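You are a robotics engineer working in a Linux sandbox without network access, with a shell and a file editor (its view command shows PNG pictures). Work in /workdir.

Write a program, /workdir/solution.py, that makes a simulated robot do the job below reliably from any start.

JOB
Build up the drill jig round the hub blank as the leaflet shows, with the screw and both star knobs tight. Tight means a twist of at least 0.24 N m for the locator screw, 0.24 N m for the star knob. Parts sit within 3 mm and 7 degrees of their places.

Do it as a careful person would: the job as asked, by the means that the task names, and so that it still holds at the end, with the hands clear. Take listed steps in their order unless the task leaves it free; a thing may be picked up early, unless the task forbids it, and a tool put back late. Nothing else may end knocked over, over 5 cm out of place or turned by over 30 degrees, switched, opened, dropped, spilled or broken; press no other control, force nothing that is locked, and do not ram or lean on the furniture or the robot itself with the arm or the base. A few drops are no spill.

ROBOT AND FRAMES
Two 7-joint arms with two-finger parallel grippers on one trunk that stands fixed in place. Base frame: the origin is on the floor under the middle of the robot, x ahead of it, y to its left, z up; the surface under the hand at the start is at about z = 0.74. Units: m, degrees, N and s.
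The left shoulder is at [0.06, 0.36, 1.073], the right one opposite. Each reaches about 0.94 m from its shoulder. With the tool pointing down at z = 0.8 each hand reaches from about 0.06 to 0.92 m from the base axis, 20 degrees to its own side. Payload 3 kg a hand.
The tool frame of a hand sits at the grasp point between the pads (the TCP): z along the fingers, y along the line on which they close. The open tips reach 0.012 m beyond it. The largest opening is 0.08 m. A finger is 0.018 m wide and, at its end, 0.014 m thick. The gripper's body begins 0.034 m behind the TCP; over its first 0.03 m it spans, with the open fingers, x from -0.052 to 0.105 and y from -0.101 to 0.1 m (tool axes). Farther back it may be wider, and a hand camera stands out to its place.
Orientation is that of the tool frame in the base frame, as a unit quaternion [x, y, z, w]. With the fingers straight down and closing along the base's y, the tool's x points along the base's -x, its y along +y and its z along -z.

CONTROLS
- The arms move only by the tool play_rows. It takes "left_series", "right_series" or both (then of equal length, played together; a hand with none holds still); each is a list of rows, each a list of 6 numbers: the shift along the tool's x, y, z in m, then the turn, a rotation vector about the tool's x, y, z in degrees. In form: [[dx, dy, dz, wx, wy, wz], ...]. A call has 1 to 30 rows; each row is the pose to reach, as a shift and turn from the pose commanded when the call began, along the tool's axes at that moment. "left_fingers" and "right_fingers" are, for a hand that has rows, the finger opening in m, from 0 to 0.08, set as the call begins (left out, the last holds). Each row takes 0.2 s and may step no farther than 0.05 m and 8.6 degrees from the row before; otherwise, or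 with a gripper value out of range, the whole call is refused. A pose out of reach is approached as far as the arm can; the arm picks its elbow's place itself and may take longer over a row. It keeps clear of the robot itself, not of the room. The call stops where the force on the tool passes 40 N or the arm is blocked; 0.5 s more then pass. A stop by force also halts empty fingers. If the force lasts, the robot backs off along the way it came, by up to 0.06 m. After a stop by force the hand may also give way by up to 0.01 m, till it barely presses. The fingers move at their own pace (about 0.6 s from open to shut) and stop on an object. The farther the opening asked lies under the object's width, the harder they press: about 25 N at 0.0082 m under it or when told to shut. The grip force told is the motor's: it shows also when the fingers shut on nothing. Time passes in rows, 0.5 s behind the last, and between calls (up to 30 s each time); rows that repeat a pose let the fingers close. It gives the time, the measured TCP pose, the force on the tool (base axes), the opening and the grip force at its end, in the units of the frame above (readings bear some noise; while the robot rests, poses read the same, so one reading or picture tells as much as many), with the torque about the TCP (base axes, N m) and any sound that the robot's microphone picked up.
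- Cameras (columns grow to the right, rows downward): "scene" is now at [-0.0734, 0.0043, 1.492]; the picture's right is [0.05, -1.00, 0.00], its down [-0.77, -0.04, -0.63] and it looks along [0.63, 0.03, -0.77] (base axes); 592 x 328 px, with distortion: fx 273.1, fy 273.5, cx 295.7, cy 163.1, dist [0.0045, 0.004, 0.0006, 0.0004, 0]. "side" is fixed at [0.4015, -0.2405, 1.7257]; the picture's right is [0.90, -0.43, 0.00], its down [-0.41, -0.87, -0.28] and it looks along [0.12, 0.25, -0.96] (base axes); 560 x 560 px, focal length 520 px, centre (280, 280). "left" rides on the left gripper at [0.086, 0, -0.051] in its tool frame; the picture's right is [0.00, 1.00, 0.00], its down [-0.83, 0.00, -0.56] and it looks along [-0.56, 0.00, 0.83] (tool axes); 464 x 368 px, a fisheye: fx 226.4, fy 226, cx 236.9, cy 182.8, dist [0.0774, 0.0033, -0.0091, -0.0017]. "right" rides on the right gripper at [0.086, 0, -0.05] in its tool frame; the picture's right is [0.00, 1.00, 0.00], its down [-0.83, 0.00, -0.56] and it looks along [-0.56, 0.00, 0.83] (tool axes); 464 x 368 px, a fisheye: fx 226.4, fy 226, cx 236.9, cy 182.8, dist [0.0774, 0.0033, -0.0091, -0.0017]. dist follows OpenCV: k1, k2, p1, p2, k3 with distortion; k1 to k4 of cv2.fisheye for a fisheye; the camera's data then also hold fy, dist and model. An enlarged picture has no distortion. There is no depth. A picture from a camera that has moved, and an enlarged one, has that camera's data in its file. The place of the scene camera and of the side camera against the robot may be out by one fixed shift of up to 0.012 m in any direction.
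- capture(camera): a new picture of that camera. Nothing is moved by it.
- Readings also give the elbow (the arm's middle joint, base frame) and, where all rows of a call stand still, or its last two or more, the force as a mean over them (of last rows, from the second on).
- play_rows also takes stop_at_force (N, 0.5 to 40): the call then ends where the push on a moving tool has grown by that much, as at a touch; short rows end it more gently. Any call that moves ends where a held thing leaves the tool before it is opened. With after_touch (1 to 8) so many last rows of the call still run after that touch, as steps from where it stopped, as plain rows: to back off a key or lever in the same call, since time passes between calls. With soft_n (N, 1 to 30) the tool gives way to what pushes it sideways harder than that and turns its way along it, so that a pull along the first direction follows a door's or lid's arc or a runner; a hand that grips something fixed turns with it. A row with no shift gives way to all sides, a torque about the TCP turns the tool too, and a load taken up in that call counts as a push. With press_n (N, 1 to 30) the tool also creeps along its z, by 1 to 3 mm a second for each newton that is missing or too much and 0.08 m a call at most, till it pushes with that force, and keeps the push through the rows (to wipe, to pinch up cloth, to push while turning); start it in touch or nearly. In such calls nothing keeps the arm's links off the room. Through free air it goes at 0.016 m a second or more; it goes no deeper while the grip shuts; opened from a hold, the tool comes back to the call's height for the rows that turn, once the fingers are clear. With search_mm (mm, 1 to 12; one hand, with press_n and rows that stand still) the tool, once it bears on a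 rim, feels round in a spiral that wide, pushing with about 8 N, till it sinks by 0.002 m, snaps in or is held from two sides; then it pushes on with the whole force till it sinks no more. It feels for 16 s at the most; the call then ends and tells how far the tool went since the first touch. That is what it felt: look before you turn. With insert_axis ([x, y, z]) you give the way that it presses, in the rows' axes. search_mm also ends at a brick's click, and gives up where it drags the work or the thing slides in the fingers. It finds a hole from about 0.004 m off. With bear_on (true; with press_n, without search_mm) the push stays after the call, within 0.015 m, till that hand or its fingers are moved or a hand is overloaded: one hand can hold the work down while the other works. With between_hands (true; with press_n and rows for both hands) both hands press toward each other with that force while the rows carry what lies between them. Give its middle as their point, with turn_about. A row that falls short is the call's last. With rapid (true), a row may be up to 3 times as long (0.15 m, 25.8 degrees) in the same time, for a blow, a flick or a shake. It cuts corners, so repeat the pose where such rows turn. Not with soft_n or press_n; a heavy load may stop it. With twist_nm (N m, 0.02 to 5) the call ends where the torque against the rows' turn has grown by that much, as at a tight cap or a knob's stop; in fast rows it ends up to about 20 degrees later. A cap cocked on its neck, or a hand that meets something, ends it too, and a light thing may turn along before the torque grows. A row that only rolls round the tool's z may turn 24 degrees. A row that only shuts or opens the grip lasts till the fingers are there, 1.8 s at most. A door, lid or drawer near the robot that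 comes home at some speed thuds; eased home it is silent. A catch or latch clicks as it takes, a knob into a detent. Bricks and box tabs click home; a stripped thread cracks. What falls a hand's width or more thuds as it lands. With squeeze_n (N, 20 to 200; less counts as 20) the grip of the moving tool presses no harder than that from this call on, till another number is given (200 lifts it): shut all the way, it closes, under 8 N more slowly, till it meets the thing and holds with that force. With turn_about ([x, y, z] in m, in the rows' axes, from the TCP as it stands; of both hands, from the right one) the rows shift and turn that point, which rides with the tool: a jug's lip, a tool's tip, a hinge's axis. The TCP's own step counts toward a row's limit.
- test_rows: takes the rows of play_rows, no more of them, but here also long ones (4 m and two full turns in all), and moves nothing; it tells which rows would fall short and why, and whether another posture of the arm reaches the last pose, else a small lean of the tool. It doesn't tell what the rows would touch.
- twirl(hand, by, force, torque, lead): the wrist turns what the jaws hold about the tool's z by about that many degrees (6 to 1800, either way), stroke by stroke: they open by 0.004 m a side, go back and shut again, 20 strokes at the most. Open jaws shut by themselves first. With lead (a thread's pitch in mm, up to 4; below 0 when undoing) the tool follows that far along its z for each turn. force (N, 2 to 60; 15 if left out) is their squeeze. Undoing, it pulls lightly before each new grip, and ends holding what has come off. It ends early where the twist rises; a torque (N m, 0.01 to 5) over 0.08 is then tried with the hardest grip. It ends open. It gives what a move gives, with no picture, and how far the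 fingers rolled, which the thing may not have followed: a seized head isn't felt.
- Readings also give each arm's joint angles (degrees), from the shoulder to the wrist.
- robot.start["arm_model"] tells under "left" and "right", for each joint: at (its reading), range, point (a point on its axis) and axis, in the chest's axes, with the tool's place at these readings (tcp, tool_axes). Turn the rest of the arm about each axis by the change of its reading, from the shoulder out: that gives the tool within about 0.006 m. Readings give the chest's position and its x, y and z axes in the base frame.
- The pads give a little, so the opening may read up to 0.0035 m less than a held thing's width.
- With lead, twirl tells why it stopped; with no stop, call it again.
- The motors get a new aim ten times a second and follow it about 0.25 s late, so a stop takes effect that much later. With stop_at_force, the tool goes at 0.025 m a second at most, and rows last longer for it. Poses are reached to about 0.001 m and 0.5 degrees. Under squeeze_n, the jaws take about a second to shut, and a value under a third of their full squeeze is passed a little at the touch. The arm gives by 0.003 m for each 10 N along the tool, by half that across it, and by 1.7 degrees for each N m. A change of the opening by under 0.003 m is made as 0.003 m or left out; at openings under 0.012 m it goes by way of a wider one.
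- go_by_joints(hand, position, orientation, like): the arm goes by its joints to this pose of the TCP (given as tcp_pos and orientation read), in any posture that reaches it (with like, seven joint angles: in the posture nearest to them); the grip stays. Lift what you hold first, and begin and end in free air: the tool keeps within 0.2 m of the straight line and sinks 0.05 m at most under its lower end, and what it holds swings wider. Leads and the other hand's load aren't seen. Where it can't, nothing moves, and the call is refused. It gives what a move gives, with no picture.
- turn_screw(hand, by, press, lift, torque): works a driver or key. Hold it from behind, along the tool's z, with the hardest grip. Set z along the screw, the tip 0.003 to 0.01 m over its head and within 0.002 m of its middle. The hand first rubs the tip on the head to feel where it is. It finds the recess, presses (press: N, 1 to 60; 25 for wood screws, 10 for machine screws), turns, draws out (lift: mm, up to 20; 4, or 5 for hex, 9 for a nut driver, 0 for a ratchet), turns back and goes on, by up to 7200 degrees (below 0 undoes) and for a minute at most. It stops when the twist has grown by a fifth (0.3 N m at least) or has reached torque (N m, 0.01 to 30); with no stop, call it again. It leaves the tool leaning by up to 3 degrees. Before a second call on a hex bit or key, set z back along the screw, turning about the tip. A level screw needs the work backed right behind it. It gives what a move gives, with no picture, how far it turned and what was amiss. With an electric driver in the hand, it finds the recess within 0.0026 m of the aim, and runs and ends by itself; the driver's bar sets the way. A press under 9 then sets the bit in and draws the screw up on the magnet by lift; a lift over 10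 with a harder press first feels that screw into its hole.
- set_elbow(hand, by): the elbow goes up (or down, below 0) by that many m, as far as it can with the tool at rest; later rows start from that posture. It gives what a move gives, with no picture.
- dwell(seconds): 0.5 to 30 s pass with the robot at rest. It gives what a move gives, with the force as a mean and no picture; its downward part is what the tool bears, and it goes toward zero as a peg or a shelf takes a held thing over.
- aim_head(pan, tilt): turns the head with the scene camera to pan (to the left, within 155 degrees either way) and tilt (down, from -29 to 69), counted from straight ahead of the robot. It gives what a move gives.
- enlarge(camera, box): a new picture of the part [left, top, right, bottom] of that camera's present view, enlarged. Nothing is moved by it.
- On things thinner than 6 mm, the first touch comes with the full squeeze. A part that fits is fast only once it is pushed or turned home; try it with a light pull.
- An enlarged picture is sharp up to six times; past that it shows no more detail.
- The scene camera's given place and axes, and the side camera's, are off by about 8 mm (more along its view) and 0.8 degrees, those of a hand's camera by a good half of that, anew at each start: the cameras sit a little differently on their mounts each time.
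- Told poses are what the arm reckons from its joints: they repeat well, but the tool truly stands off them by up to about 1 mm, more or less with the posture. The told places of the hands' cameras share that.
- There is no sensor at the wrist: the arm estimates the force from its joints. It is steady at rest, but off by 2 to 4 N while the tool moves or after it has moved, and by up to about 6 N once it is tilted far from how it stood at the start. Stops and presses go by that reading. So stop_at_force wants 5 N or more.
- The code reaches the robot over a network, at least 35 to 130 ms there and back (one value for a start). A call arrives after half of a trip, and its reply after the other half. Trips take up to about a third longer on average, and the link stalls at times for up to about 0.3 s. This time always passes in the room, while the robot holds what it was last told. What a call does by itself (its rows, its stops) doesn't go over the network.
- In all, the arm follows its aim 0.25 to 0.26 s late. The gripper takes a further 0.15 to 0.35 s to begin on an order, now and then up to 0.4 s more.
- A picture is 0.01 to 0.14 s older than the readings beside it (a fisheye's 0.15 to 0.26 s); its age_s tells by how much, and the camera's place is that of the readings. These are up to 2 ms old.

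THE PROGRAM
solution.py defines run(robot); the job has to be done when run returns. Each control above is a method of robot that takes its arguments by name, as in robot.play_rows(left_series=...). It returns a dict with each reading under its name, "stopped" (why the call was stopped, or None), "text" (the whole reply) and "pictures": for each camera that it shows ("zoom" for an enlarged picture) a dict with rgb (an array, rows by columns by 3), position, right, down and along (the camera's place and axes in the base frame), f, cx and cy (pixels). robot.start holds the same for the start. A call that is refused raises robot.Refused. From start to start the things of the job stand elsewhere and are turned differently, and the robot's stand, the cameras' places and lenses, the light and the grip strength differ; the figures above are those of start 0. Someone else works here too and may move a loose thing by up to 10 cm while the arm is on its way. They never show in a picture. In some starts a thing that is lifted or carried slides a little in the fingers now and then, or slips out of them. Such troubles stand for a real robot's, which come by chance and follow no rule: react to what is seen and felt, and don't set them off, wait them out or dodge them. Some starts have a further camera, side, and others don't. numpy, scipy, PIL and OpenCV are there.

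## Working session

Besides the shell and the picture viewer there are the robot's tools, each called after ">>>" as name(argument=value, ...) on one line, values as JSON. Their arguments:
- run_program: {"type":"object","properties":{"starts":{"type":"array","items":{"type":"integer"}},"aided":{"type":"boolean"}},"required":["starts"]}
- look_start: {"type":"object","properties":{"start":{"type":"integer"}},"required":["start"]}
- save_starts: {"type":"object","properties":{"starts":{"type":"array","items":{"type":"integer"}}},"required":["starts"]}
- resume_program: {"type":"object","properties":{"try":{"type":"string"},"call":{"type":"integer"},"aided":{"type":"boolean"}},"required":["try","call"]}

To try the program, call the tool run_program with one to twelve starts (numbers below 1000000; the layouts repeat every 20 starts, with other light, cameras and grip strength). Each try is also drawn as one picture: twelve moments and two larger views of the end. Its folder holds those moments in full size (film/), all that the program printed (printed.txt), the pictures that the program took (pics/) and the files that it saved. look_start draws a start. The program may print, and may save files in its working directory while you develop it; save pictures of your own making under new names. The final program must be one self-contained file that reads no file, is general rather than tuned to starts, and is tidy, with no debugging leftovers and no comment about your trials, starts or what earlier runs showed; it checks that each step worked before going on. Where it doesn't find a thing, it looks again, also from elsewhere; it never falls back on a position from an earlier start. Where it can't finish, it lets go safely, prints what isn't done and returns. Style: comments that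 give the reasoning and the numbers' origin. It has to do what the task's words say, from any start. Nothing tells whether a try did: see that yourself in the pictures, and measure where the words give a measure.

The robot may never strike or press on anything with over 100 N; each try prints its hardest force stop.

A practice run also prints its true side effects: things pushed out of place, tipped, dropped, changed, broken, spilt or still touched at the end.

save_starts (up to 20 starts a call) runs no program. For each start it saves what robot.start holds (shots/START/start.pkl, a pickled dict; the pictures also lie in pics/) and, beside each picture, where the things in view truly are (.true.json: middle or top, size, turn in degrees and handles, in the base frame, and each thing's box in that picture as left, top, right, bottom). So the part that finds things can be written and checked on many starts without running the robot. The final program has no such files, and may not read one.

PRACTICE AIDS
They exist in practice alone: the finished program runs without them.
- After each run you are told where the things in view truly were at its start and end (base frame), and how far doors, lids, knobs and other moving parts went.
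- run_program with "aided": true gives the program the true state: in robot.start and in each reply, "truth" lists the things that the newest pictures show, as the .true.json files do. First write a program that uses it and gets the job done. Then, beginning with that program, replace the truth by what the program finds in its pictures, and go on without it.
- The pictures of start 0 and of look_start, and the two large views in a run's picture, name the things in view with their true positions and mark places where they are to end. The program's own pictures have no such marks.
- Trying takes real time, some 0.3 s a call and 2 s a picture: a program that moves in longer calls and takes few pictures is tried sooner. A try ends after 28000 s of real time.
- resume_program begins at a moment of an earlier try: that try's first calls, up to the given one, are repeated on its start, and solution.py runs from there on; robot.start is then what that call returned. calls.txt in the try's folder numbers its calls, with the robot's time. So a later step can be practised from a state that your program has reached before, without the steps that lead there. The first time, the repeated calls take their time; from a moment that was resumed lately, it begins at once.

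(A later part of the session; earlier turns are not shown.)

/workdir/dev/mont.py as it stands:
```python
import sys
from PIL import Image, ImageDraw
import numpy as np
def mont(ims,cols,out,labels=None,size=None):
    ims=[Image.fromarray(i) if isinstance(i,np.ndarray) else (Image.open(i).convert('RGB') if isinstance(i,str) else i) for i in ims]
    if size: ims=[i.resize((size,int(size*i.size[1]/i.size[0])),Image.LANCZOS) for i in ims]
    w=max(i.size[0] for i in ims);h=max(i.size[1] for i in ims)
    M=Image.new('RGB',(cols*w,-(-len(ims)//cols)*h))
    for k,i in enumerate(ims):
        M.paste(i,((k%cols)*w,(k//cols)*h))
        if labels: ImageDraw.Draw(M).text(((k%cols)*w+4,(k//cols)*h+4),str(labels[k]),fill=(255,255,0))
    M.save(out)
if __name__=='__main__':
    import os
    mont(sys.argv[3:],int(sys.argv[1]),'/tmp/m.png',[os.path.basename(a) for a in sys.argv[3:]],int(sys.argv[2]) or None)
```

>>> run_program(starts=[200,201,205,216])

```text
start 200: the program ran to its end; ended at 1429 s after 476 calls; force stops 0; side effects: none; picture: runs/010_start200/film.png
truly, at the start (base frame, m): jig base middle [0.635, 0.01, 0.783], turned -90.0 degrees; centre locator middle [0.522, 0.038, 0.753], turned 99.0 degrees; rest button middle [0.52, 0.129, 0.749], turned -4.0 degrees; rest button middle [0.375, -0.044, 0.749], turned 58.0 degrees; rest button middle [0.478, -0.047, 0.749], turned 29.0 degrees; hub blank middle [0.663, 0.191, 0.754], turned -134.0 degrees; bush plate middle [0.433, 0.18, 0.759], turned -88.0 degrees; spacer sleeve middle [0.4, -0.116, 0.761], turned -118.0 degrees; spacer sleeve middle [0.595, -0.288, 0.761], turned -159.0 degrees; large drill bush middle [0.751, -0.03, 0.751], turned 105.0 degrees; large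 drill bush middle [0.741, -0.092, 0.751], turned -14.0 degrees; small drill bush middle [0.389, -0.001, 0.751], turned 37.0 degrees; small drill bush middle [0.437, -0.022, 0.751], turned 158.0 degrees; locator screw middle [0.755, 0.08, 0.761], turned -90.0 degrees; star knob middle [0.443, 0.044, 0.751], turned 73.0 degrees; star knob middle [0.628, -0.343, 0.751], turned 81.0 degrees
truly, at the end (base frame, m): jig base middle [0.635, 0.01, 0.783], turned -90.0 degrees; centre locator middle [0.634, 0.011, 0.77], turned 119.0 degrees; rest button middle [0.617, 0.041, 0.76], turned -5.0 degrees; rest button middle [0.671, 0.01, 0.76], turned 147.0 degrees; rest button middle [0.617, -0.021, 0.76], turned 179.0 degrees; hub blank middle [0.634, 0.01, 0.784], turned -158.0 degrees; bush plate middle [0.634, 0.01, 0.82], turned -90.0 degrees; spacer sleeve middle [0.635, -0.062, 0.781], turned -126.0 degrees; spacer sleeve middle [0.635, 0.083, 0.781], turned -130.0 degrees; large drill bush middle [0.658, -0.014, 0.814], turned 66.0 degrees; large drill bush middle [0.61, 0.035, 0.814], turned 92.0 degrees; small drill bush middle [0.609, -0.015, 0.814], turned 21.0 degrees; small drill bush middle [0.659, 0.035, 0.814], turned 148.0 degrees; locator screw middle [0.635, 0.01, 0.77], turned -158.0 degrees; star knob middle [0.635, -0.062, 0.825], turned 7.0 degrees; star knob middle [0.635, 0.082, 0.825], turned 106.0 degrees
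trouble: the left arm was stopped: stopped in row 5 (left hand): the held thing left the tool; the commanded pose is now the measured one
trouble: the star knob is not where it was

start 201: the program ran to its end; ended at 1464 s after 529 calls; force stops 0; side effects: none; picture: runs/010_start201/film.png
truly, at the start (base frame, m): jig base middle [0.685, 0.01, 0.783], turned -90.0 degrees; centre locator middle [0.466, -0.069, 0.753], turned -70.0 degrees; rest button middle [0.583, 0.068, 0.749], turned -161.0 degrees; rest button middle [0.785, -0.253, 0.749], turned 95.0 degrees; rest button middle [0.582, -0.01, 0.749], turned 16.0 degrees; hub blank middle [0.736, 0.211, 0.754], turned -68.0 degrees; bush plate middle [0.498, 0.146, 0.759], turned 88.0 degrees; spacer sleeve middle [0.802, -0.069, 0.761], turned 119.0 degrees; spacer sleeve middle [0.802, 0.068, 0.761], turned -102.0 degrees; large drill bush middle [0.803, 0.006, 0.751], turned 116.0 degrees; large drill bush middle [0.477, -0.121, 0.751], turned 9.0 degrees; small drill bush middle [0.639, -0.265, 0.751], turned -33.0 degrees; small drill bush middle [0.866, -0.243, 0.751], turned -143.0 degrees; locator screw middle [0.527, -0.052, 0.761], turned -98.0 degrees; star knob middle [0.518, -0.01, 0.751], turned 2.0 degrees; star knob middle [0.529, -0.286, 0.751], turned -175.0 degrees
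truly, at the end (base frame, m): jig base middle [0.685, 0.01, 0.783], turned -90.0 degrees; centre locator middle [0.685, 0.01, 0.77], turned -81.0 degrees; rest button middle [0.721, 0.01, 0.76], turned -102.0 degrees; rest button middle [0.667, -0.021, 0.76], turned 115.0 degrees; rest button middle [0.667, 0.041, 0.76], turned -5.0 degrees; hub blank middle [0.685, 0.01, 0.784], turned -88.0 degrees; bush plate middle [0.684, 0.01, 0.82], turned 90.0 degrees; spacer sleeve middle [0.684, -0.062, 0.781], turned 157.0 degrees; spacer sleeve middle [0.685, 0.082, 0.781], turned -112.0 degrees; large drill bush middle [0.66, 0.034, 0.814], turned 76.0 degrees; large drill bush middle [0.477, -0.112, 0.751], turned -63.0 degrees; small drill bush middle [0.639, -0.265, 0.751], turned -33.0 degrees; small drill bush middle [0.866, -0.243, 0.751], turned -143.0 degrees; locator screw middle [0.685, 0.01, 0.77], turned -94.0 degrees; star knob middle [0.685, -0.062, 0.825], turned -24.0 degrees; star knob middle [0.685, 0.082, 0.825], turned 167.0 degrees
trouble: the spacer sleeve is not where it was
trouble: the hand met something on its way to the large drill bush
trouble: the large drill bush is not where it was
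trouble: the large drill bush is not where it was
trouble: the large drill bush is not where it was
trouble: the large drill bush is not where it was
Traceback (most recent call last):

start 205: the program ran to its end; ended at 1436 s after 459 calls; force stops 0; side effects: none; picture: runs/010_start205/film.png
truly, at the start (base frame, m): jig base middle [0.635, 0.01, 0.783], turned -90.0 degrees; centre locator middle [0.526, -0.067, 0.753], turned 151.0 degrees; rest button middle [0.512, 0.064, 0.749], turned 92.0 degrees; rest button middle [0.468, -0.071, 0.749], turned 163.0 degrees; rest button middle [0.757, -0.236, 0.749], turned 163.0 degrees; hub blank middle [0.66, 0.223, 0.754], turned -22.0 degrees; bush plate middle [0.446, 0.21, 0.759], turned -91.0 degrees; spacer sleeve middle [0.473, -0.289, 0.761], turned -171.0 degrees; spacer sleeve middle [0.606, -0.25, 0.761], turned 146.0 degrees; large drill bush middle [0.689, -0.257, 0.751], turned -74.0 degrees; large drill bush middle [0.403, 0.028, 0.751], turned -165.0 degrees; small drill bush middle [0.446, -0.124, 0.751], turned -90.0 degrees; small drill bush middle [0.571, 0.145, 0.751], turned -109.0 degrees; locator screw middle [0.728, -0.015, 0.761], turned -129.0 degrees; star knob middle [0.464, -0.021, 0.751], turned -24.0 degrees; star knob middle [0.385, -0.104, 0.751], turned -138.0 degrees
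truly, at the end (base frame, m): jig base middle [0.635, 0.01, 0.783], turned -90.0 degrees; centre locator middle [0.634, 0.01, 0.77], turned -159.0 degrees; rest button middle [0.617, 0.042, 0.76], turned 103.0 degrees; rest button middle [0.67, 0.011, 0.76], turned 76.0 degrees; rest button middle [0.617, -0.021, 0.76], turned 144.0 degrees; hub blank middle [0.635, 0.01, 0.784], turned -46.0 degrees; bush plate middle [0.635, 0.01, 0.82], turned -90.0 degrees; spacer sleeve middle [0.634, -0.062, 0.781], turned -153.0 degrees; spacer sleeve middle [0.635, 0.083, 0.781], turned 165.0 degrees; large drill bush middle [0.66, -0.014, 0.814], turned -15.0 degrees; large drill bush middle [0.61, 0.035, 0.814], turned -144.0 degrees; small drill bush middle [0.611, -0.014, 0.814], turned -88.0 degrees; small drill bush middle [0.659, 0.035, 0.814], turned -141.0 degrees; locator screw middle [0.635, 0.01, 0.77], turned -122.0 degrees; star knob middle [0.635, 0.082, 0.825], turned -45.0 degrees; star knob middle [0.634, -0.062, 0.825], turned 156.0 degrees
trouble: the star knob is not where it was
trouble: the small drill bush is not where it was

start 216: the program ran to its end; ended at 1001 s after 362 calls; force stops 0; side effects: jig key on the floor; picture: runs/010_start216/film.png
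truly, at the start (base frame, m): jig base middle [0.585, 0.11, 0.783], turned -90.0 degrees; centre locator middle [0.52, 0.24, 0.753], turned 84.0 degrees; rest button middle [0.682, -0.154, 0.749], turned 28.0 degrees; rest button middle [0.49, 0.087, 0.749], turned 10.0 degrees; rest button middle [0.571, 0.289, 0.749], turned -114.0 degrees; hub blank middle [0.701, 0.337, 0.754], turned -170.0 degrees; bush plate middle [0.391, 0.286, 0.759], turned -89.0 degrees; spacer sleeve middle [0.539, -0.168, 0.761], turned -113.0 degrees; spacer sleeve middle [0.587, -0.224, 0.761], turned 101.0 degrees; large drill bush middle [0.421, -0.002, 0.751], turned -115.0 degrees; large drill bush middle [0.406, 0.098, 0.751], turned 159.0 degrees; small drill bush middle [0.484, 0.024, 0.751], turned 32.0 degrees; small drill bush middle [0.489, 0.136, 0.751], turned 50.0 degrees; locator screw middle [0.481, 0.233, 0.761], turned -75.0 degrees; star knob middle [0.684, 0.103, 0.751], turned -1.0 degrees; star knob middle [0.352, 0.1, 0.751], turned 31.0 degrees
truly, at the end (base frame, m): jig base middle [0.584, 0.11, 0.783], turned -90.0 degrees; centre locator middle [0.584, 0.11, 0.77], turned 54.0 degrees; rest button middle [0.566, 0.141, 0.76], turned 87.0 degrees; rest button middle [0.566, 0.079, 0.76], turned 130.0 degrees; rest button middle [0.62, 0.11, 0.76], turned 118.0 degrees; hub blank middle [0.583, 0.11, 0.784], turned 180.0 degrees; bush plate middle [0.584, 0.11, 0.82], turned -90.0 degrees; spacer sleeve middle [0.584, 0.183, 0.781], turned -83.0 degrees; spacer sleeve middle [0.585, 0.038, 0.781], turned -27.0 degrees; large drill bush middle [0.421, -0.002, 0.751], turned -115.0 degrees; large drill bush middle [0.406, 0.098, 0.751], turned 159.0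 degrees; small drill bush middle [0.484, 0.024, 0.751], turned 32.0 degrees; small drill bush middle [0.489, 0.136, 0.751], turned 50.0 degrees; locator screw middle [0.584, 0.11, 0.77], turned -82.0 degrees; star knob middle [0.684, 0.103, 0.751], turned -1.0 degrees; star knob middle [0.583, 0.182, 0.825], turned -74.0 degrees
trouble: the star knob is not where it was
Traceback (most recent call last):
```

```bash
cd /workdir; grep -v "^   \[" runs/010_start200/log.txt | cut -c1-420 | head -120
```

```text
right camera calibrated to 0.22 mm
left camera calibrated to 0.12 mm
   identified [('bush plat', 0.433, 0.18, 0.738), ('hub blank', 0.663, 0.191, 0.738), ('hex key', 0.47, -0.165, 0.741), ('small dri', 0.39, -0.001, 0.74), ('small dri', 0.438, -0.022, 0.739), ('rest butt', 0.521, 0.129, 0.74), ('rest butt', 0.375, -0.044, 0.74), ('large dri', 0.751, -0.03, 0.739), ('spacer sl', 0.596, -0.286, 0.739), ('rest butt', 0.479, -0.046, 0.739), ('star knob', 0.443, 0.044, 0.739), ('spacer sl
found 16 of 16 loose things
== centre locator
   pick left cost 0.0 at [0.5225 0.0372 0.7385] yaw -80 pitch 0
   held [-0.1552  0.7893 24.114 ] 0.1 0.67 | slid [-0.0856  0.7651 23.8921] 0.5 0.69 was [ 0.2098  0.     24.3723] 0.0237
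   held [-0.2015  0.9235 24.1655] 0.3 0.57 | slid [-0.1951  0.8909 24.0782] 0.6 0.57 was [-0.1552  0.7893 24.114 ] 0.0237
   down [ 0.6229  0.1047 -0.2659] [0.5 0.7 5.1]
   seat [-0.0207  0.4078 -0.4321] 0.5 0.64
== locator screw
   pick left cost 2.2 at [0.7552 0.0802 0.7403] yaw -10 pitch 0
   held [ 0.3265 -0.0243 49.7783] 0.6 0.61 | slid [ 0.1312 -0.2674 50.1435] 2.1 0.67 was [ 0.2843  0.     49.7742] 0.0115
   held [ 0.4884 -0.2563 49.8956] 0.5 0.77 | slid [ 8.0834  0.0656 49.0552] 9.6 0.69 was [ 0.3265 -0.0243 49.7783] 0.0115
   down [-0.4527 -0.3209  0.5637] [ 0.8  0.9 -1.1]
   >> twirl 235.5 None | fingers rolled: 411.0 / strokes: 10
   twirl [0.635  0.0103 0.8022] [-0.06, -0.32, -0.09]
   >> twirl 299.4 None | fingers rolled: 421.0 / strokes: 9
   twirl [0.6349 0.0107 0.8014] [-0.05, -0.2, -0.27]
   >> twirl 363.4 None | fingers rolled: 418.0 / strokes: 10
   twirl [0.6349 0.0109 0.8007] [0.02, -0.15, -0.21]
   >> twirl 389.1 the twist at the wrist rose to the torque asked for | fingers rolled: 146.0 / strokes: 5 / stopped: the twist at the wrist rose to the torque asked for
   twirl [0.635  0.0107 0.8003] [-0.05, -0.34, -0.13]
   turned to [-0.7527  0.0791  3.3637]
   seat [-0.4645 -0.4002 -0.0812] 0.4 0.83
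   pick left cost 0.0 at [ 0.4703 -0.1648  0.7407] yaw -95 pitch 0
   held [  1.499   -0.0323 107.3581] 0.2 0.3 | slid [-31.6988   0.0063 106.9355] 18.3 0.8 was [  1.5172   0.     107.3772] 0.0152
   held [-31.6347   0.141  106.9021] 0.4 0.71 | slid [-37.3936   0.0082 105.5795] 3.2 0.62 was [-31.6988   0.0063 106.9355] 0.0152
   >> turn_screw 472.1 the bit has left its recess | turned: 378.0 / stopped: the bit has left its recess
   key [  3.2403  24.722  -38.0109] [-0.13, -0.26, -0.11] 160.5399563739766
   held [-31.5474   0.257  106.9442] 0.4 0.65 | slid [  1.1959  -0.0816 116.1697] 18.0 0.82 was [-31.6347   0.141  106.9021] 0.0152
   down [ 0.287  -0.5475 -0.1373] [0.3 1.7 0.2]
== rest button
   pick right cost 0.0 at [ 0.3753 -0.0437  0.7399] yaw 90 pitch 0
   held [-0.4487 -0.4048 23.8564] 0.3 0.18 | slid [ 0.7512 -0.4739 26.5805] 2.8 0.63 was [-0.3945  0.     23.8799] 0.0163
   held [ 0.7559 -0.3969 26.5661] 0.3 0.67 | slid [ 0.627  -0.5543 26.4278] 1.6 0.7 was [ 0.7512 -0.4739 26.5805] 0.0163
   down [0.6451 0.3805 0.6596] [-1.4  0.8  2.9]
   seat [-0.1792  0.1278 -0.5636] 0.3 0.59
== rest button
   pick left cost 0.0 at [0.5207 0.1288 0.7397] yaw -70 pitch 0
   held [-0.1731  0.7982 23.7317] 0.2 0.64 | slid [-0.4252  0.5614 24.0877] 1.2 0.66 was [-0.3617  0.     23.2554] 0.0166
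   held [-0.3264  0.6782 23.7451] 0.1 0.64 | slid [-0.3167  0.6051 23.7868] 0.6 0.66 was [-0.1731  0.7982 23.7317] 0.0166
   down [0.1119 0.1836 1.0118] [-0.4 -1.1  1.3]
   seat [ 0.2567 -0.5284  0.5637] 0.6 0.73
== rest button
   pick left cost 0.2 at [ 0.4785 -0.0465  0.7393] yaw -80 pitch 0
   held [-0.4373 -0.0421 22.1245] 0.1 0.63 | slid [-2.1943  0.1309 22.8406] 4.1 0.6 was [ 0.1206  0.     22.5838] 0.0166
   held [-0.5544  0.5299 22.3385] 0.1 0.66 | slid [-0.6548  0.4651 22.4891] 0.4 0.67 was [-0.4373 -0.0421 22.1245] 0.0166
   down [-0.3654 -0.4724  1.5166] [0.7 0.3 1.1]
   seat [0.368  0.4228 0.1299] 0.7 0.59
== hub blank
   pick left cost 0.0 at [0.663  0.1914 0.7385] yaw -60 pitch 0
   held [ 0.2695  0.8121 25.8114] 0.3 0.69 | slid [ 0.1066  0.7839 25.8966] 0.6 0.69 was [-0.5846  0.     25.226 ] 0.0392
   held [ 0.3119  0.8122 25.7703] 0.2 0.77 | slid [ 0.3014  0.8007 25.768 ] 0.2 0.77 was [ 0.2695  0.8121 25.8114] 0.0392
   down [0.0013 0.4206 0.9993] [ 0.1  0.9 -0.2]
   seat [-0.1078  0.3146  0.8394] 0.3 0.67
== spacer sleeve
   pick right cost 0.0 at [ 0.5956 -0.2864  0.7392] yaw 50 pitch 0
   held [ 0.1601 -0.7138 39.1377] 0.3 0.39 | slid [ 0.1773 -0.588  39.1218] 0.8 0.42 was [ 0.1149  0.     39.1023] 0.0215
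   held [-0.0465 -0.994  38.8919] 0.2 0.32 | slid [ 0.1167 -0.8819 38.6517] 0.7 0.34 was [ 0.1601 -0.7138 39.1377] 0.0215
   down [0.8565 0.1543 1.0591] [-0.4  0.4  1.9]
   seat [-0.2121  0.2127  0.4299] 0.3 0.53
== spacer sleeve
   pick left cost 0.5 at [ 0.4003 -0.1151  0.74  ] yaw -70 pitch 0
   held [ 0.2182  0.5521 39.6873] 0.4 0.38 | slid [-0.0995  0.5223 41.4392] 0.4 0.64 was [-0.1245  0.     39.1343] 0.0211
   held [ 0.0186  0.6415 41.4248] 0.1 0.6 | slid [-0.0307  0.6188 41.6762] 0.5 0.61 was [-0.0995  0.5223 41.4392] 0.0211
   down [0.0855 0.3511 1.3154] [ 0.8  2.6 -1. ]
   seat [-0.1712 -0.2333  0.8051] 0.2 0.64
== bush plate
   pick left cost 1.2 at [0.4331 0.18   0.7384] yaw 2 pitch 0
   >> play_rows 723.2 stopped in row 5 (left hand): the held thing left the tool; the commanded pose is now the measured one | left joints allow a turn about the tool's z of: [240.0, -100.0] / heard: thud / stopped in row 5 (left hand): the held thing left the tool; the commanded pose is now the measured one
trouble: the left arm was stopped: stopped in row 5 (left hand): the held thing left the tool; the commanded pose is now the measured one
   identified [('bush plat', 0.43, 0.183, 0.738), ('hex key', 0.47, -0.168, 0.739), ('small dri', 0.39, -0.001, 0.737), ('large dri', 0.751, -0.03, 0.739), ('star knob', 0.443, 0.045, 0.74), ('small dri', 0.438, -0.022, 0.737), ('large dri', 0.742, -0.09, 0.739), ('star knob', 0.629, -0.342, 0.739)]
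found 8 of 8 loose things
   pick left cost 1.2 at [0.43   0.1827 0.7379] yaw 3 pitch 0
   held [ 0.7986  0.7166 29.4129] 0.3 0.83 | slid [ 0.8167  0.7257 29.3746] 0.3 0.83 was [ 0.6514  0.     29.7634] 0.0207
   held [ 0.7907  0.8259 29.5871] 0.3 0.85 | slid [ 0.814   0.8217 29.5903] 0.3 0.85 was [ 0.7986  0.7166 29.4129] 0.0207
   down [0.262  0.8785 9.8429] [-1.  -0.6 -3.2]
   >> play_rows 798.3 stopped in row 2 (left hand): it sank and bears again, or is held from two sides; the commanded pose is now the measured one | left joints allow a turn about the tool's z of: [270.0, -110.0] / the left tool went since the first touch: [-0.0009, 0.0003, 0.0001] / stopped in row 2 (left hand): it sank and bears again, or is held from two sides; the commanded pose is now the measured one
   searched [-0.838   0.5785 -0.2571] [ 1.2 -0.4 -2.6]
   seat [-0.9884  0.2829 -0.1726] 0.5 0.84
== star knob
   pick right cost 0.3 at [0.4426 0.0448 0.7397] yaw 73 pitch 0
trouble: the star knob is not where it was
   pick right cost 2.5 at [ 0.6285 -0.3425  0.739 ] yaw 21 pitch 0
   held [ 0.5868 -0.9259 23.2275] 0.2 0.5 | slid [-0.6735 -0.6817 24.1007] 2.1 0.48 was [ 0.5768  0.     22.9905] 0.0303
   held [ 0.3198 -1.2401 22.9785] 0.4 0.44 | slid [-0.7896 -1.2035 23.7192] 2.9 0.44 was [ 0.5868 -0.9259 23.2275] 0.0303
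   down [ 0.4305  0.2218 -0.1101] [-0.4  0.7  1.5]
   >> twirl 907.2 None | fingers rolled: 1060.0 / strokes: 7
   twirl [0.6344 0.0828 0.8411] [-0.26, -0.22, 0.13]
   >> twirl 974.2 None | fingers rolled: 900.0 / strokes: 6
   twirl [0.6343 0.0827 0.8366] [-0.01, 0.04, 0.02]
   >> twirl 1011.5 the twist at the wrist rose to the torque asked for | fingers rolled: 209.0 / strokes: 4 / stopped: the twist at the wrist rose to the torque asked for
   twirl [0.6343 0.0832 0.8355] [-0.19, -0.16, 0.16]
   turned to [ 0.4305 -0.4782  0.1899]
   seat [0.0577 0.4555 0.135 ] 1.2 0.49
== star knob
   identified [('hex key', 0.469, -0.168, 0.74), ('small dri', 0.389, -0.001, 0.739), ('small dri', 0.438, -0.022, 0.738), ('large dri', 0.751, -0.03, 0.739), ('star knob', 0.486, 0.084, 0.739), ('large dri', 0.741, -0.091, 0.741)]
found 6 of 6 loose things
   pick left cost 0.4 at [0.4857 0.084  0.7387] yaw -54 pitch 0
   held [ 0.068   0.364  23.1584] 0.2 0.05 | slid [-1.2381  0.3796 26.966 ] 2.3 0.58 was [-0.0294  0.     22.9904] 0.0303
   held [-1.094   0.5883 27.0566] 0.4 0.51 | slid [-2.5477  0.4692 27.7109] 2.5 0.47 was [-1.2381  0.3796 26.966 ] 0.0303
   down [ 0.7275 -0.2745 -1.7416] [ 0.6 -0.3 -0.7]
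   >> twirl 1147.1 None | fingers rolled: 1070.0 / strokes: 7
   twirl [ 0.6353 -0.0613  0.8456] [-0.01, -0.2, -0.23]
   >> twirl 1213.6 None | fingers rolled: 900.0 / strokes: 6
   twirl [ 0.6354 -0.0608  0.8443] [-0.04, -0.46, -0.05]
   >> twirl 1250.2 the twist at the wrist rose to the torque asked for | fingers rolled: 209.0 / strokes: 4 / stopped: the twist at the wrist rose to the torque asked for
   twirl [ 0.6348 -0.062   0.8447] [-0.03, -0.25, -0.06]
   turned to [ 0.4275 -0.6745  5.7584]
   seat [ 0.5005 -0.4094  0.7447] 2.1 0.49
== large drill bush
   pick right cost 4.8 at [ 0.7413 -0.091   0.741 ] yaw 10 pitch 0
   held [ 0.8065 -0.9879 25.2312] 0.2 0.65 | slid [ 0.822  -0.7753 25.1945] 0.8 0.65 was [ 0.8203  0.     25.2526] 0.0207
   held [ 0.9611 -1.1564 25.3108] 0.2 0.63 | slid [ 0.7703 -1.1816 25.3441] 0.7 0.64 was [ 0.8065 -0.9879 25.2312] 0.0207
   down [0.3874 0.36   1.31  ] [-0.7  0.8  1.8]
   seat [-0.216   0.9325 -0.1305] 0.1 0.82
== large drill bush
   pick right cost 9.9 at [ 0.7511 -0.0301  0.7392] yaw 150 pitch 10
   held [-5.254  -0.8231 26.6103] 0.4 0.66 | slid [-3.7274 -0.5161 26.3184] 3.7 0.63 was [-5.135  0.    26.619] 0.0207
```

View /workdir/runs/010_start216/film.png

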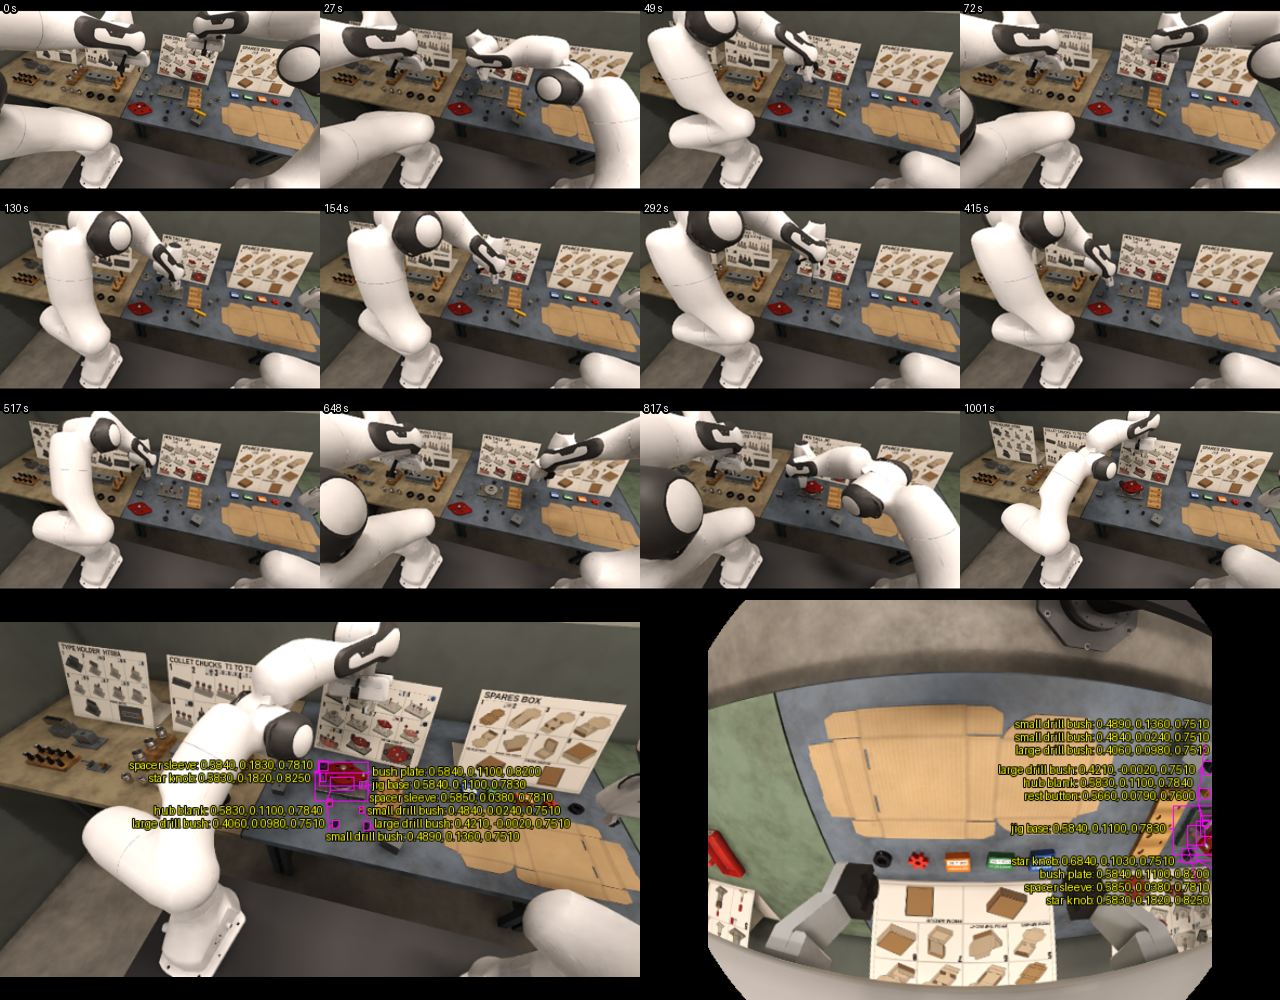

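```bash
cd /workdir && for s in 201 205 216; do echo "#### $s"; grep -E "^trouble|>>|^   key|make room|Error|File|^real|pick .*pitch [1-9]|searched|turned to" runs/010_start$s/log.txt | sed -e 's/; the commanded pose is now the measured one//g; s/\(left\|right\) joints allow[^/]*\///; s/\/ stopped.*//' | cut -c1-230; done; grep -n "^   \[" runs/010_start200/log.txt | sed -n 20,40p
```

```text
#### 201
   make room large drill bush 20.36381185623266 10.357444922291581
   >> twirl 291.5 None | fingers rolled: 986.0 / strokes: 9
   >> twirl 350.7 the twist at the wrist rose to the torque asked for | fingers rolled: 411.0 / strokes: 9 
   turned to [-0.7481 -0.4048  4.7701]
   >> turn_screw 437.5 the bit has left its recess | turned: 428.0 
   key [  2.9031  12.0955 -35.7864] [-0.04, -0.11, 0.02] 174.2078369754835
   >> play_rows 467.7 None |  the left tool went since the first touch: [-0.0026, 0.0006, -0.0028]
   searched [-2.4508  0.2181 35.1602] [-0.5 -1.   7. ]
   >> play_rows 479.7 stopped in row 2 (left hand): it sank and bears again, or is held from two sides |  the left tool went since the first touch: [-0.0022, 0.0122, -0.0468] 
   searched [ -4.3508  12.1181 -11.7398] [-2.8  0.4  0.4]
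   >> play_rows 577.1 stopped in row 2 (right hand): it sank and bears again, or is held from two sides |  the right tool went since the first touch: [-0.0013, -0.0014, 0.0005] 
   searched [-1.8207 -1.7746  2.1052] [1.2 0.5 1.8]
   >> play_rows 583.3 stopped in row 2 (right hand): it sank and bears again, or is held from two sides |  the right tool went since the first touch: [0.0006, 0.0016, -0.001] 
   searched [-0.8207  0.4254  0.6052] [0.7 1.1 2.5]
   pick left cost 7.2 at [0.8014 0.0682 0.7406] yaw -50 pitch 10
   pick right cost 7.5 at [ 0.8019 -0.0686  0.7389] yaw 20 pitch 10
trouble: the spacer sleeve is not where it was
   >> play_rows 869.0 stopped in row 2 (left hand): it sank and bears again, or is held from two sides |  the left tool went since the first touch: [0.0003, 0.0008, -0.0081] 
   searched [-0.1523 -0.6282 -0.8441] [-0.7 -1.  -1.1]
   >> twirl 965.0 None | fingers rolled: 1060.0 / strokes: 7
   >> twirl 1029.9 None | fingers rolled: 890.0 / strokes: 6
   >> twirl 1065.3 the twist at the wrist rose to the torque asked for | fingers rolled: 234.0 / strokes: 4 
   turned to [ 0.0169 -2.4895  2.6695]
   >> twirl 1155.7 None | fingers rolled: 1070.0 / strokes: 7
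   >> twirl 1220.3 None | fingers rolled: 900.0 / strokes: 6
   >> twirl 1255.8 the twist at the wrist rose to the torque asked for | fingers rolled: 209.0 / strokes: 4 
   turned to [-0.5937  0.3026  3.0197]
trouble: the hand met something on its way to the large drill bush
trouble: the large drill bush is not where it was
trouble: the large drill bush is not where it was
trouble: the large drill bush is not where it was
trouble: the large drill bush is not where it was
  File "solution.py", line 1425, in dev_run
  File "solution.py", line 1431, in <lambda>
  File "solution.py", line 1331, in build
  File "solution.py", line 1318, in attempt
  File "solution.py", line 1269, in fit
  File "solution.py", line 1191, in fetch
  File "solution.py", line 1115, in pick
real 2369.7538154125214 {'play_rows': [337, 939.2055561542511], 'enlarge': [183, 246.31643414497375], 'twirl': [8, 972.0605711936951], 'turn_screw': [1, 92.8080325126648]}
#### 205
   >> twirl 237.8 None | fingers rolled: 589.0 / strokes: 9
   >> twirl 302.3 None | fingers rolled: 479.0 / strokes: 10
   >> twirl 363.8 None | fingers rolled: 356.0 / strokes: 10
   >> twirl 375.7 the twist at the wrist rose to the torque asked for | fingers rolled: 2.0 / strokes: 2 
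   turned to [-0.2061  0.0506  3.3027]
   >> turn_screw 467.9 None | turned: 344.0
   key [  0.4051  15.6047 -29.8134] [0.03, -0.08, 0.05] 176.89778954299615
   >> turn_screw 494.8 it turns freely and follows no thread | turned: 545.0 
   key [  4.6051  20.2047 -30.0134] [0.0, 0.05, -0.06] 175.69105006323318
   >> play_rows 527.0 None |  the left tool went since the first touch: [0.0014, 0.0026, -0.0001]
   searched [ 1.8418  2.6426 37.5467] [-2.2  0.4  9.6]
   >> play_rows 543.8 None |  the left tool went since the first touch: [-0.0014, 0.0021, 0.0]
   searched [ 0.5418  4.6426 37.5467] [-0.5 -1.1  6.4]
   >> play_rows 775.2 stopped in row 2 (left hand): it sank and bears again, or is held from two sides |  the left tool went since the first touch: [0.0008, 0.0007, -0.0105] 
   searched [ 1.1924 -0.0651 -0.3879] [ 0.5  0.  -1.1]
   >> twirl 868.3 None | fingers rolled: 1080.0 / strokes: 7
   >> twirl 934.1 None | fingers rolled: 890.0 / strokes: 6
   >> twirl 970.8 the twist at the wrist rose to the torque asked for | fingers rolled: 209.0 / strokes: 4 
   turned to [-1.3835  1.1537  4.7689]
trouble: the star knob is not where it was
   >> twirl 1113.0 None | fingers rolled: 1070.0 / strokes: 7
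   >> twirl 1178.8 None | fingers rolled: 900.0 / strokes: 6
   >> twirl 1215.0 the twist at the wrist rose to the torque asked for | fingers rolled: 209.0 / strokes: 4 
   turned to [-0.7111 -0.8603  2.6778]
   >> play_rows 1251.9 stopped in row 2 (left hand): it sank and bears again, or is held from two sides |  the left tool went since the first touch: [-0.0006, 0.0003, 0.0001] 
   searched [-0.6063  0.3162  2.2529] [ 1.6 -0.8  0.6]
   >> play_rows 1269.1 None |  the left tool went since the first touch: [0.0008, -0.0001, -0.0004]
   searched [0.1937 0.2162 1.8529] [-1.  -1.3  7.7]
   >> play_rows 1338.3 stopped in row 2 (left hand): it sank and bears again, or is held from two sides |  the left tool went since the first touch: [-0.0008, 0.0004, 0.0001] 
   searched [-0.7306  0.3519  1.9367] [ 1.3 -1.7  1.2]
trouble: the small drill bush is not where it was
   >> play_rows 1423.3 stopped in row 2 (right hand): it sank and bears again, or is held from two sides |  the right tool went since the first touch: [-0.0005, -0.0009, 0.0001] 
   searched [ 0.0727 -1.0159  2.7069] [-0.5  0.5  1.2]
   >> play_rows 1428.2 stopped in row 2 (right hand): it sank and bears again, or is held from two sides |  the right tool went since the first touch: [0.0004, 0.0008, -0.0001] 
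   searched [ 0.5727 -0.0159  2.4069] [-1.6 -1.   2. ]
real 2564.7289962768555 {'play_rows': [296, 1024.4154467582703], 'enlarge': [151, 199.8863832950592], 'twirl': [10, 1112.31942820549], 'turn_screw': [2, 142.8752179145813]}
#### 216
   >> twirl 229.1 None | fingers rolled: 1080.0 / strokes: 7
   >> twirl 274.0 the twist at the wrist rose to the torque asked for | fingers rolled: 313.0 / strokes: 6 
   turned to [-1.1641 -0.3044  2.7614]
   >> turn_screw 360.2 the bit has found no recess | turned: 0.0 
   key [ 1.7786 -0.9729 -4.5803] [0.13, 0.16, -0.1] 176.02538854289816
   >> play_rows 390.0 None |  the left tool went since the first touch: [0.0024, 0.0003, 0.0]
   searched [ 1.7676  0.0221 36.2748] [0.8 1.3 6.1]
   >> play_rows 406.7 None |  the left tool went since the first touch: [0.0028, -0.0013, -0.0001]
   searched [ 4.5676 -1.1779 36.0748] [0.5 1.  5.1]
   >> play_rows 551.5 None |  the left tool went since the first touch: [-0.0004, 0.0001, -0.0001]
   searched [-0.1213  0.4813  2.0438] [-3.7  2.  11.7]
   >> play_rows 557.4 stopped in row 2 (left hand): it sank and bears again, or is held from two sides |  the left tool went since the first touch: [-0.0008, -0.0004, 0.0001] 
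   searched [-1.1213 -0.1187  1.9438] [ 0.7 -0.2 -1.7]
   pick right cost 6.0 at [ 0.5872 -0.2237  0.7403] yaw 60 pitch 20
   pick right cost 5.0 at [ 0.6146 -0.2194  0.7388] yaw 60 pitch 10
   >> twirl 816.7 None | fingers rolled: 1060.0 / strokes: 7
   >> twirl 884.0 None | fingers rolled: 890.0 / strokes: 6
   >> twirl 938.1 the twist at the wrist rose to the torque asked for | fingers rolled: 248.0 / strokes: 4 
   turned to [0.9463 0.2792 1.593 ]
   pick left cost 9.1 at [0.683  0.1032 0.7391] yaw 0 pitch 20
trouble: the star knob is not where it was
   pick left cost 6.9 at [0.6819 0.1026 0.7423] yaw -181 pitch 10
  File "solution.py", line 1425, in dev_run
  File "solution.py", line 1431, in <lambda>
  File "solution.py", line 1331, in build
  File "solution.py", line 1318, in attempt
  File "solution.py", line 1269, in fit
  File "solution.py", line 1191, in fetch
  File "solution.py", line 1104, in pick
  File "solution.py", line 1003, in travel
  File "solution.py", line 731, in move
  File "solution.py", line 723, in go
  File "solution.py", line 680, in play
  File "solution.py", line 1386, in f
real 1632.9914269447327 {'play_rows': [241, 696.9575998783112], 'enlarge': [114, 148.66249799728394], 'twirl': [5, 600.5047659873962], 'turn_screw': [1, 103.60055088996887]}
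27:   [19] see_jig fit 0.87 [([0.6354, 0.0112, 0.739], np.float64(0.0))]
28:   [20] see_held fit 0.57 [([0.6357, 0.0111, 0.7669], np.float64(20.4))]
29:   [21] see_held fit 0.57 [([0.6356, 0.0111, 0.767], np.float64(20.3))]
31:   [22] see_jig fit 0.80 [([0.6354, 0.0112, 0.739], np.float64(0.0))]
33:   [23] see_jig fit 0.86 [([0.6356, 0.0113, 0.7389], np.float64(-0.0))]
34:   [24] check_seat fit 0.64 [([0.6356, 0.0117, 0.7555], np.float64(-0.0))]
38:   [25] pick fit 0.74 [([0.7549, 0.0808, 0.7402], np.float64(-0.0))]
39:   [26] pick fit 0.75 [([0.7566, 0.081, 0.7391], np.float64(-0.0))]
40:   [27] pick fit 0.73 [([0.7558, 0.0817, 0.7398], np.float64(-0.0))]
41:   [28] see_held fit 0.61 [([0.6352, 0.0111, 0.8379], np.float64(-69.8))]
42:   [29] see_held fit 0.67 [([0.635, 0.0108, 0.8376], np.float64(-69.8))]
44:   [30] see_jig fit 0.81 [([0.6357, 0.0108, 0.7548], np.float64(-0.0))]
45:   [31] see_held fit 0.77 [([0.6353, 0.011, 0.7904], np.float64(-69.7))]
46:   [32] see_held fit 0.69 [([0.6343, 0.0185, 0.7913], np.float64(-69.6))]
48:   [33] see_jig fit 0.75 [([0.6356, 0.011, 0.7553], np.float64(-0.0))]
59:   [34] see_jig fit 0.74 [([0.6348, 0.0112, 0.7556], np.float64(-0.0))]
60:   [35] check_seat fit 0.83 [([0.6344, 0.0108, 0.7473], np.float64(-0.0))]
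63:   [36] pick fit 0.85 [([0.4697, -0.1636, 0.7407], np.float64(87.0))]
64:   [37] pick fit 0.56 [([0.4693, -0.1657, 0.739], np.float64(87.3))]
65:   [38] pick fit 0.60 [([0.4696, -0.1649, 0.738], np.float64(87.2))]
66:   [39] see_held fit 0.30 [([0.6349, 0.0116, 0.8442], np.float64(99.5))]
```

```bash
cd /workdir && tail -5 runs/010_start216/log.txt | cut -c1-400; ls runs/010_start200/ov | grep jpg | sed -n 36,50p; python3 dev/mont.py 4 440 $(ls runs/010_start200/ov/*.jpg | sed -n 37,48p)
```

```text
           ~~~~~~~~~~~~^^
Refused: the rows must be a list of 1 to 30 entries
real 1632.9914269447327 {'play_rows': [241, 696.9575998783112], 'enlarge': [114, 148.66249799728394], 'twirl': [5, 600.5047659873962], 'turn_screw': [1, 103.60055088996887]}
035_check_seat.jpg
036_pick.jpg
037_pick.jpg
038_pick.jpg
039_see_held.jpg
040_see_held.jpg
041_see_jig.jpg
042_see_held.jpg
043_see_held.jpg
044_see_jig.jpg
045_see_held.jpg
046_see_held.jpg
047_pick.jpg
048_pick.jpg
049_pick.jpg
```

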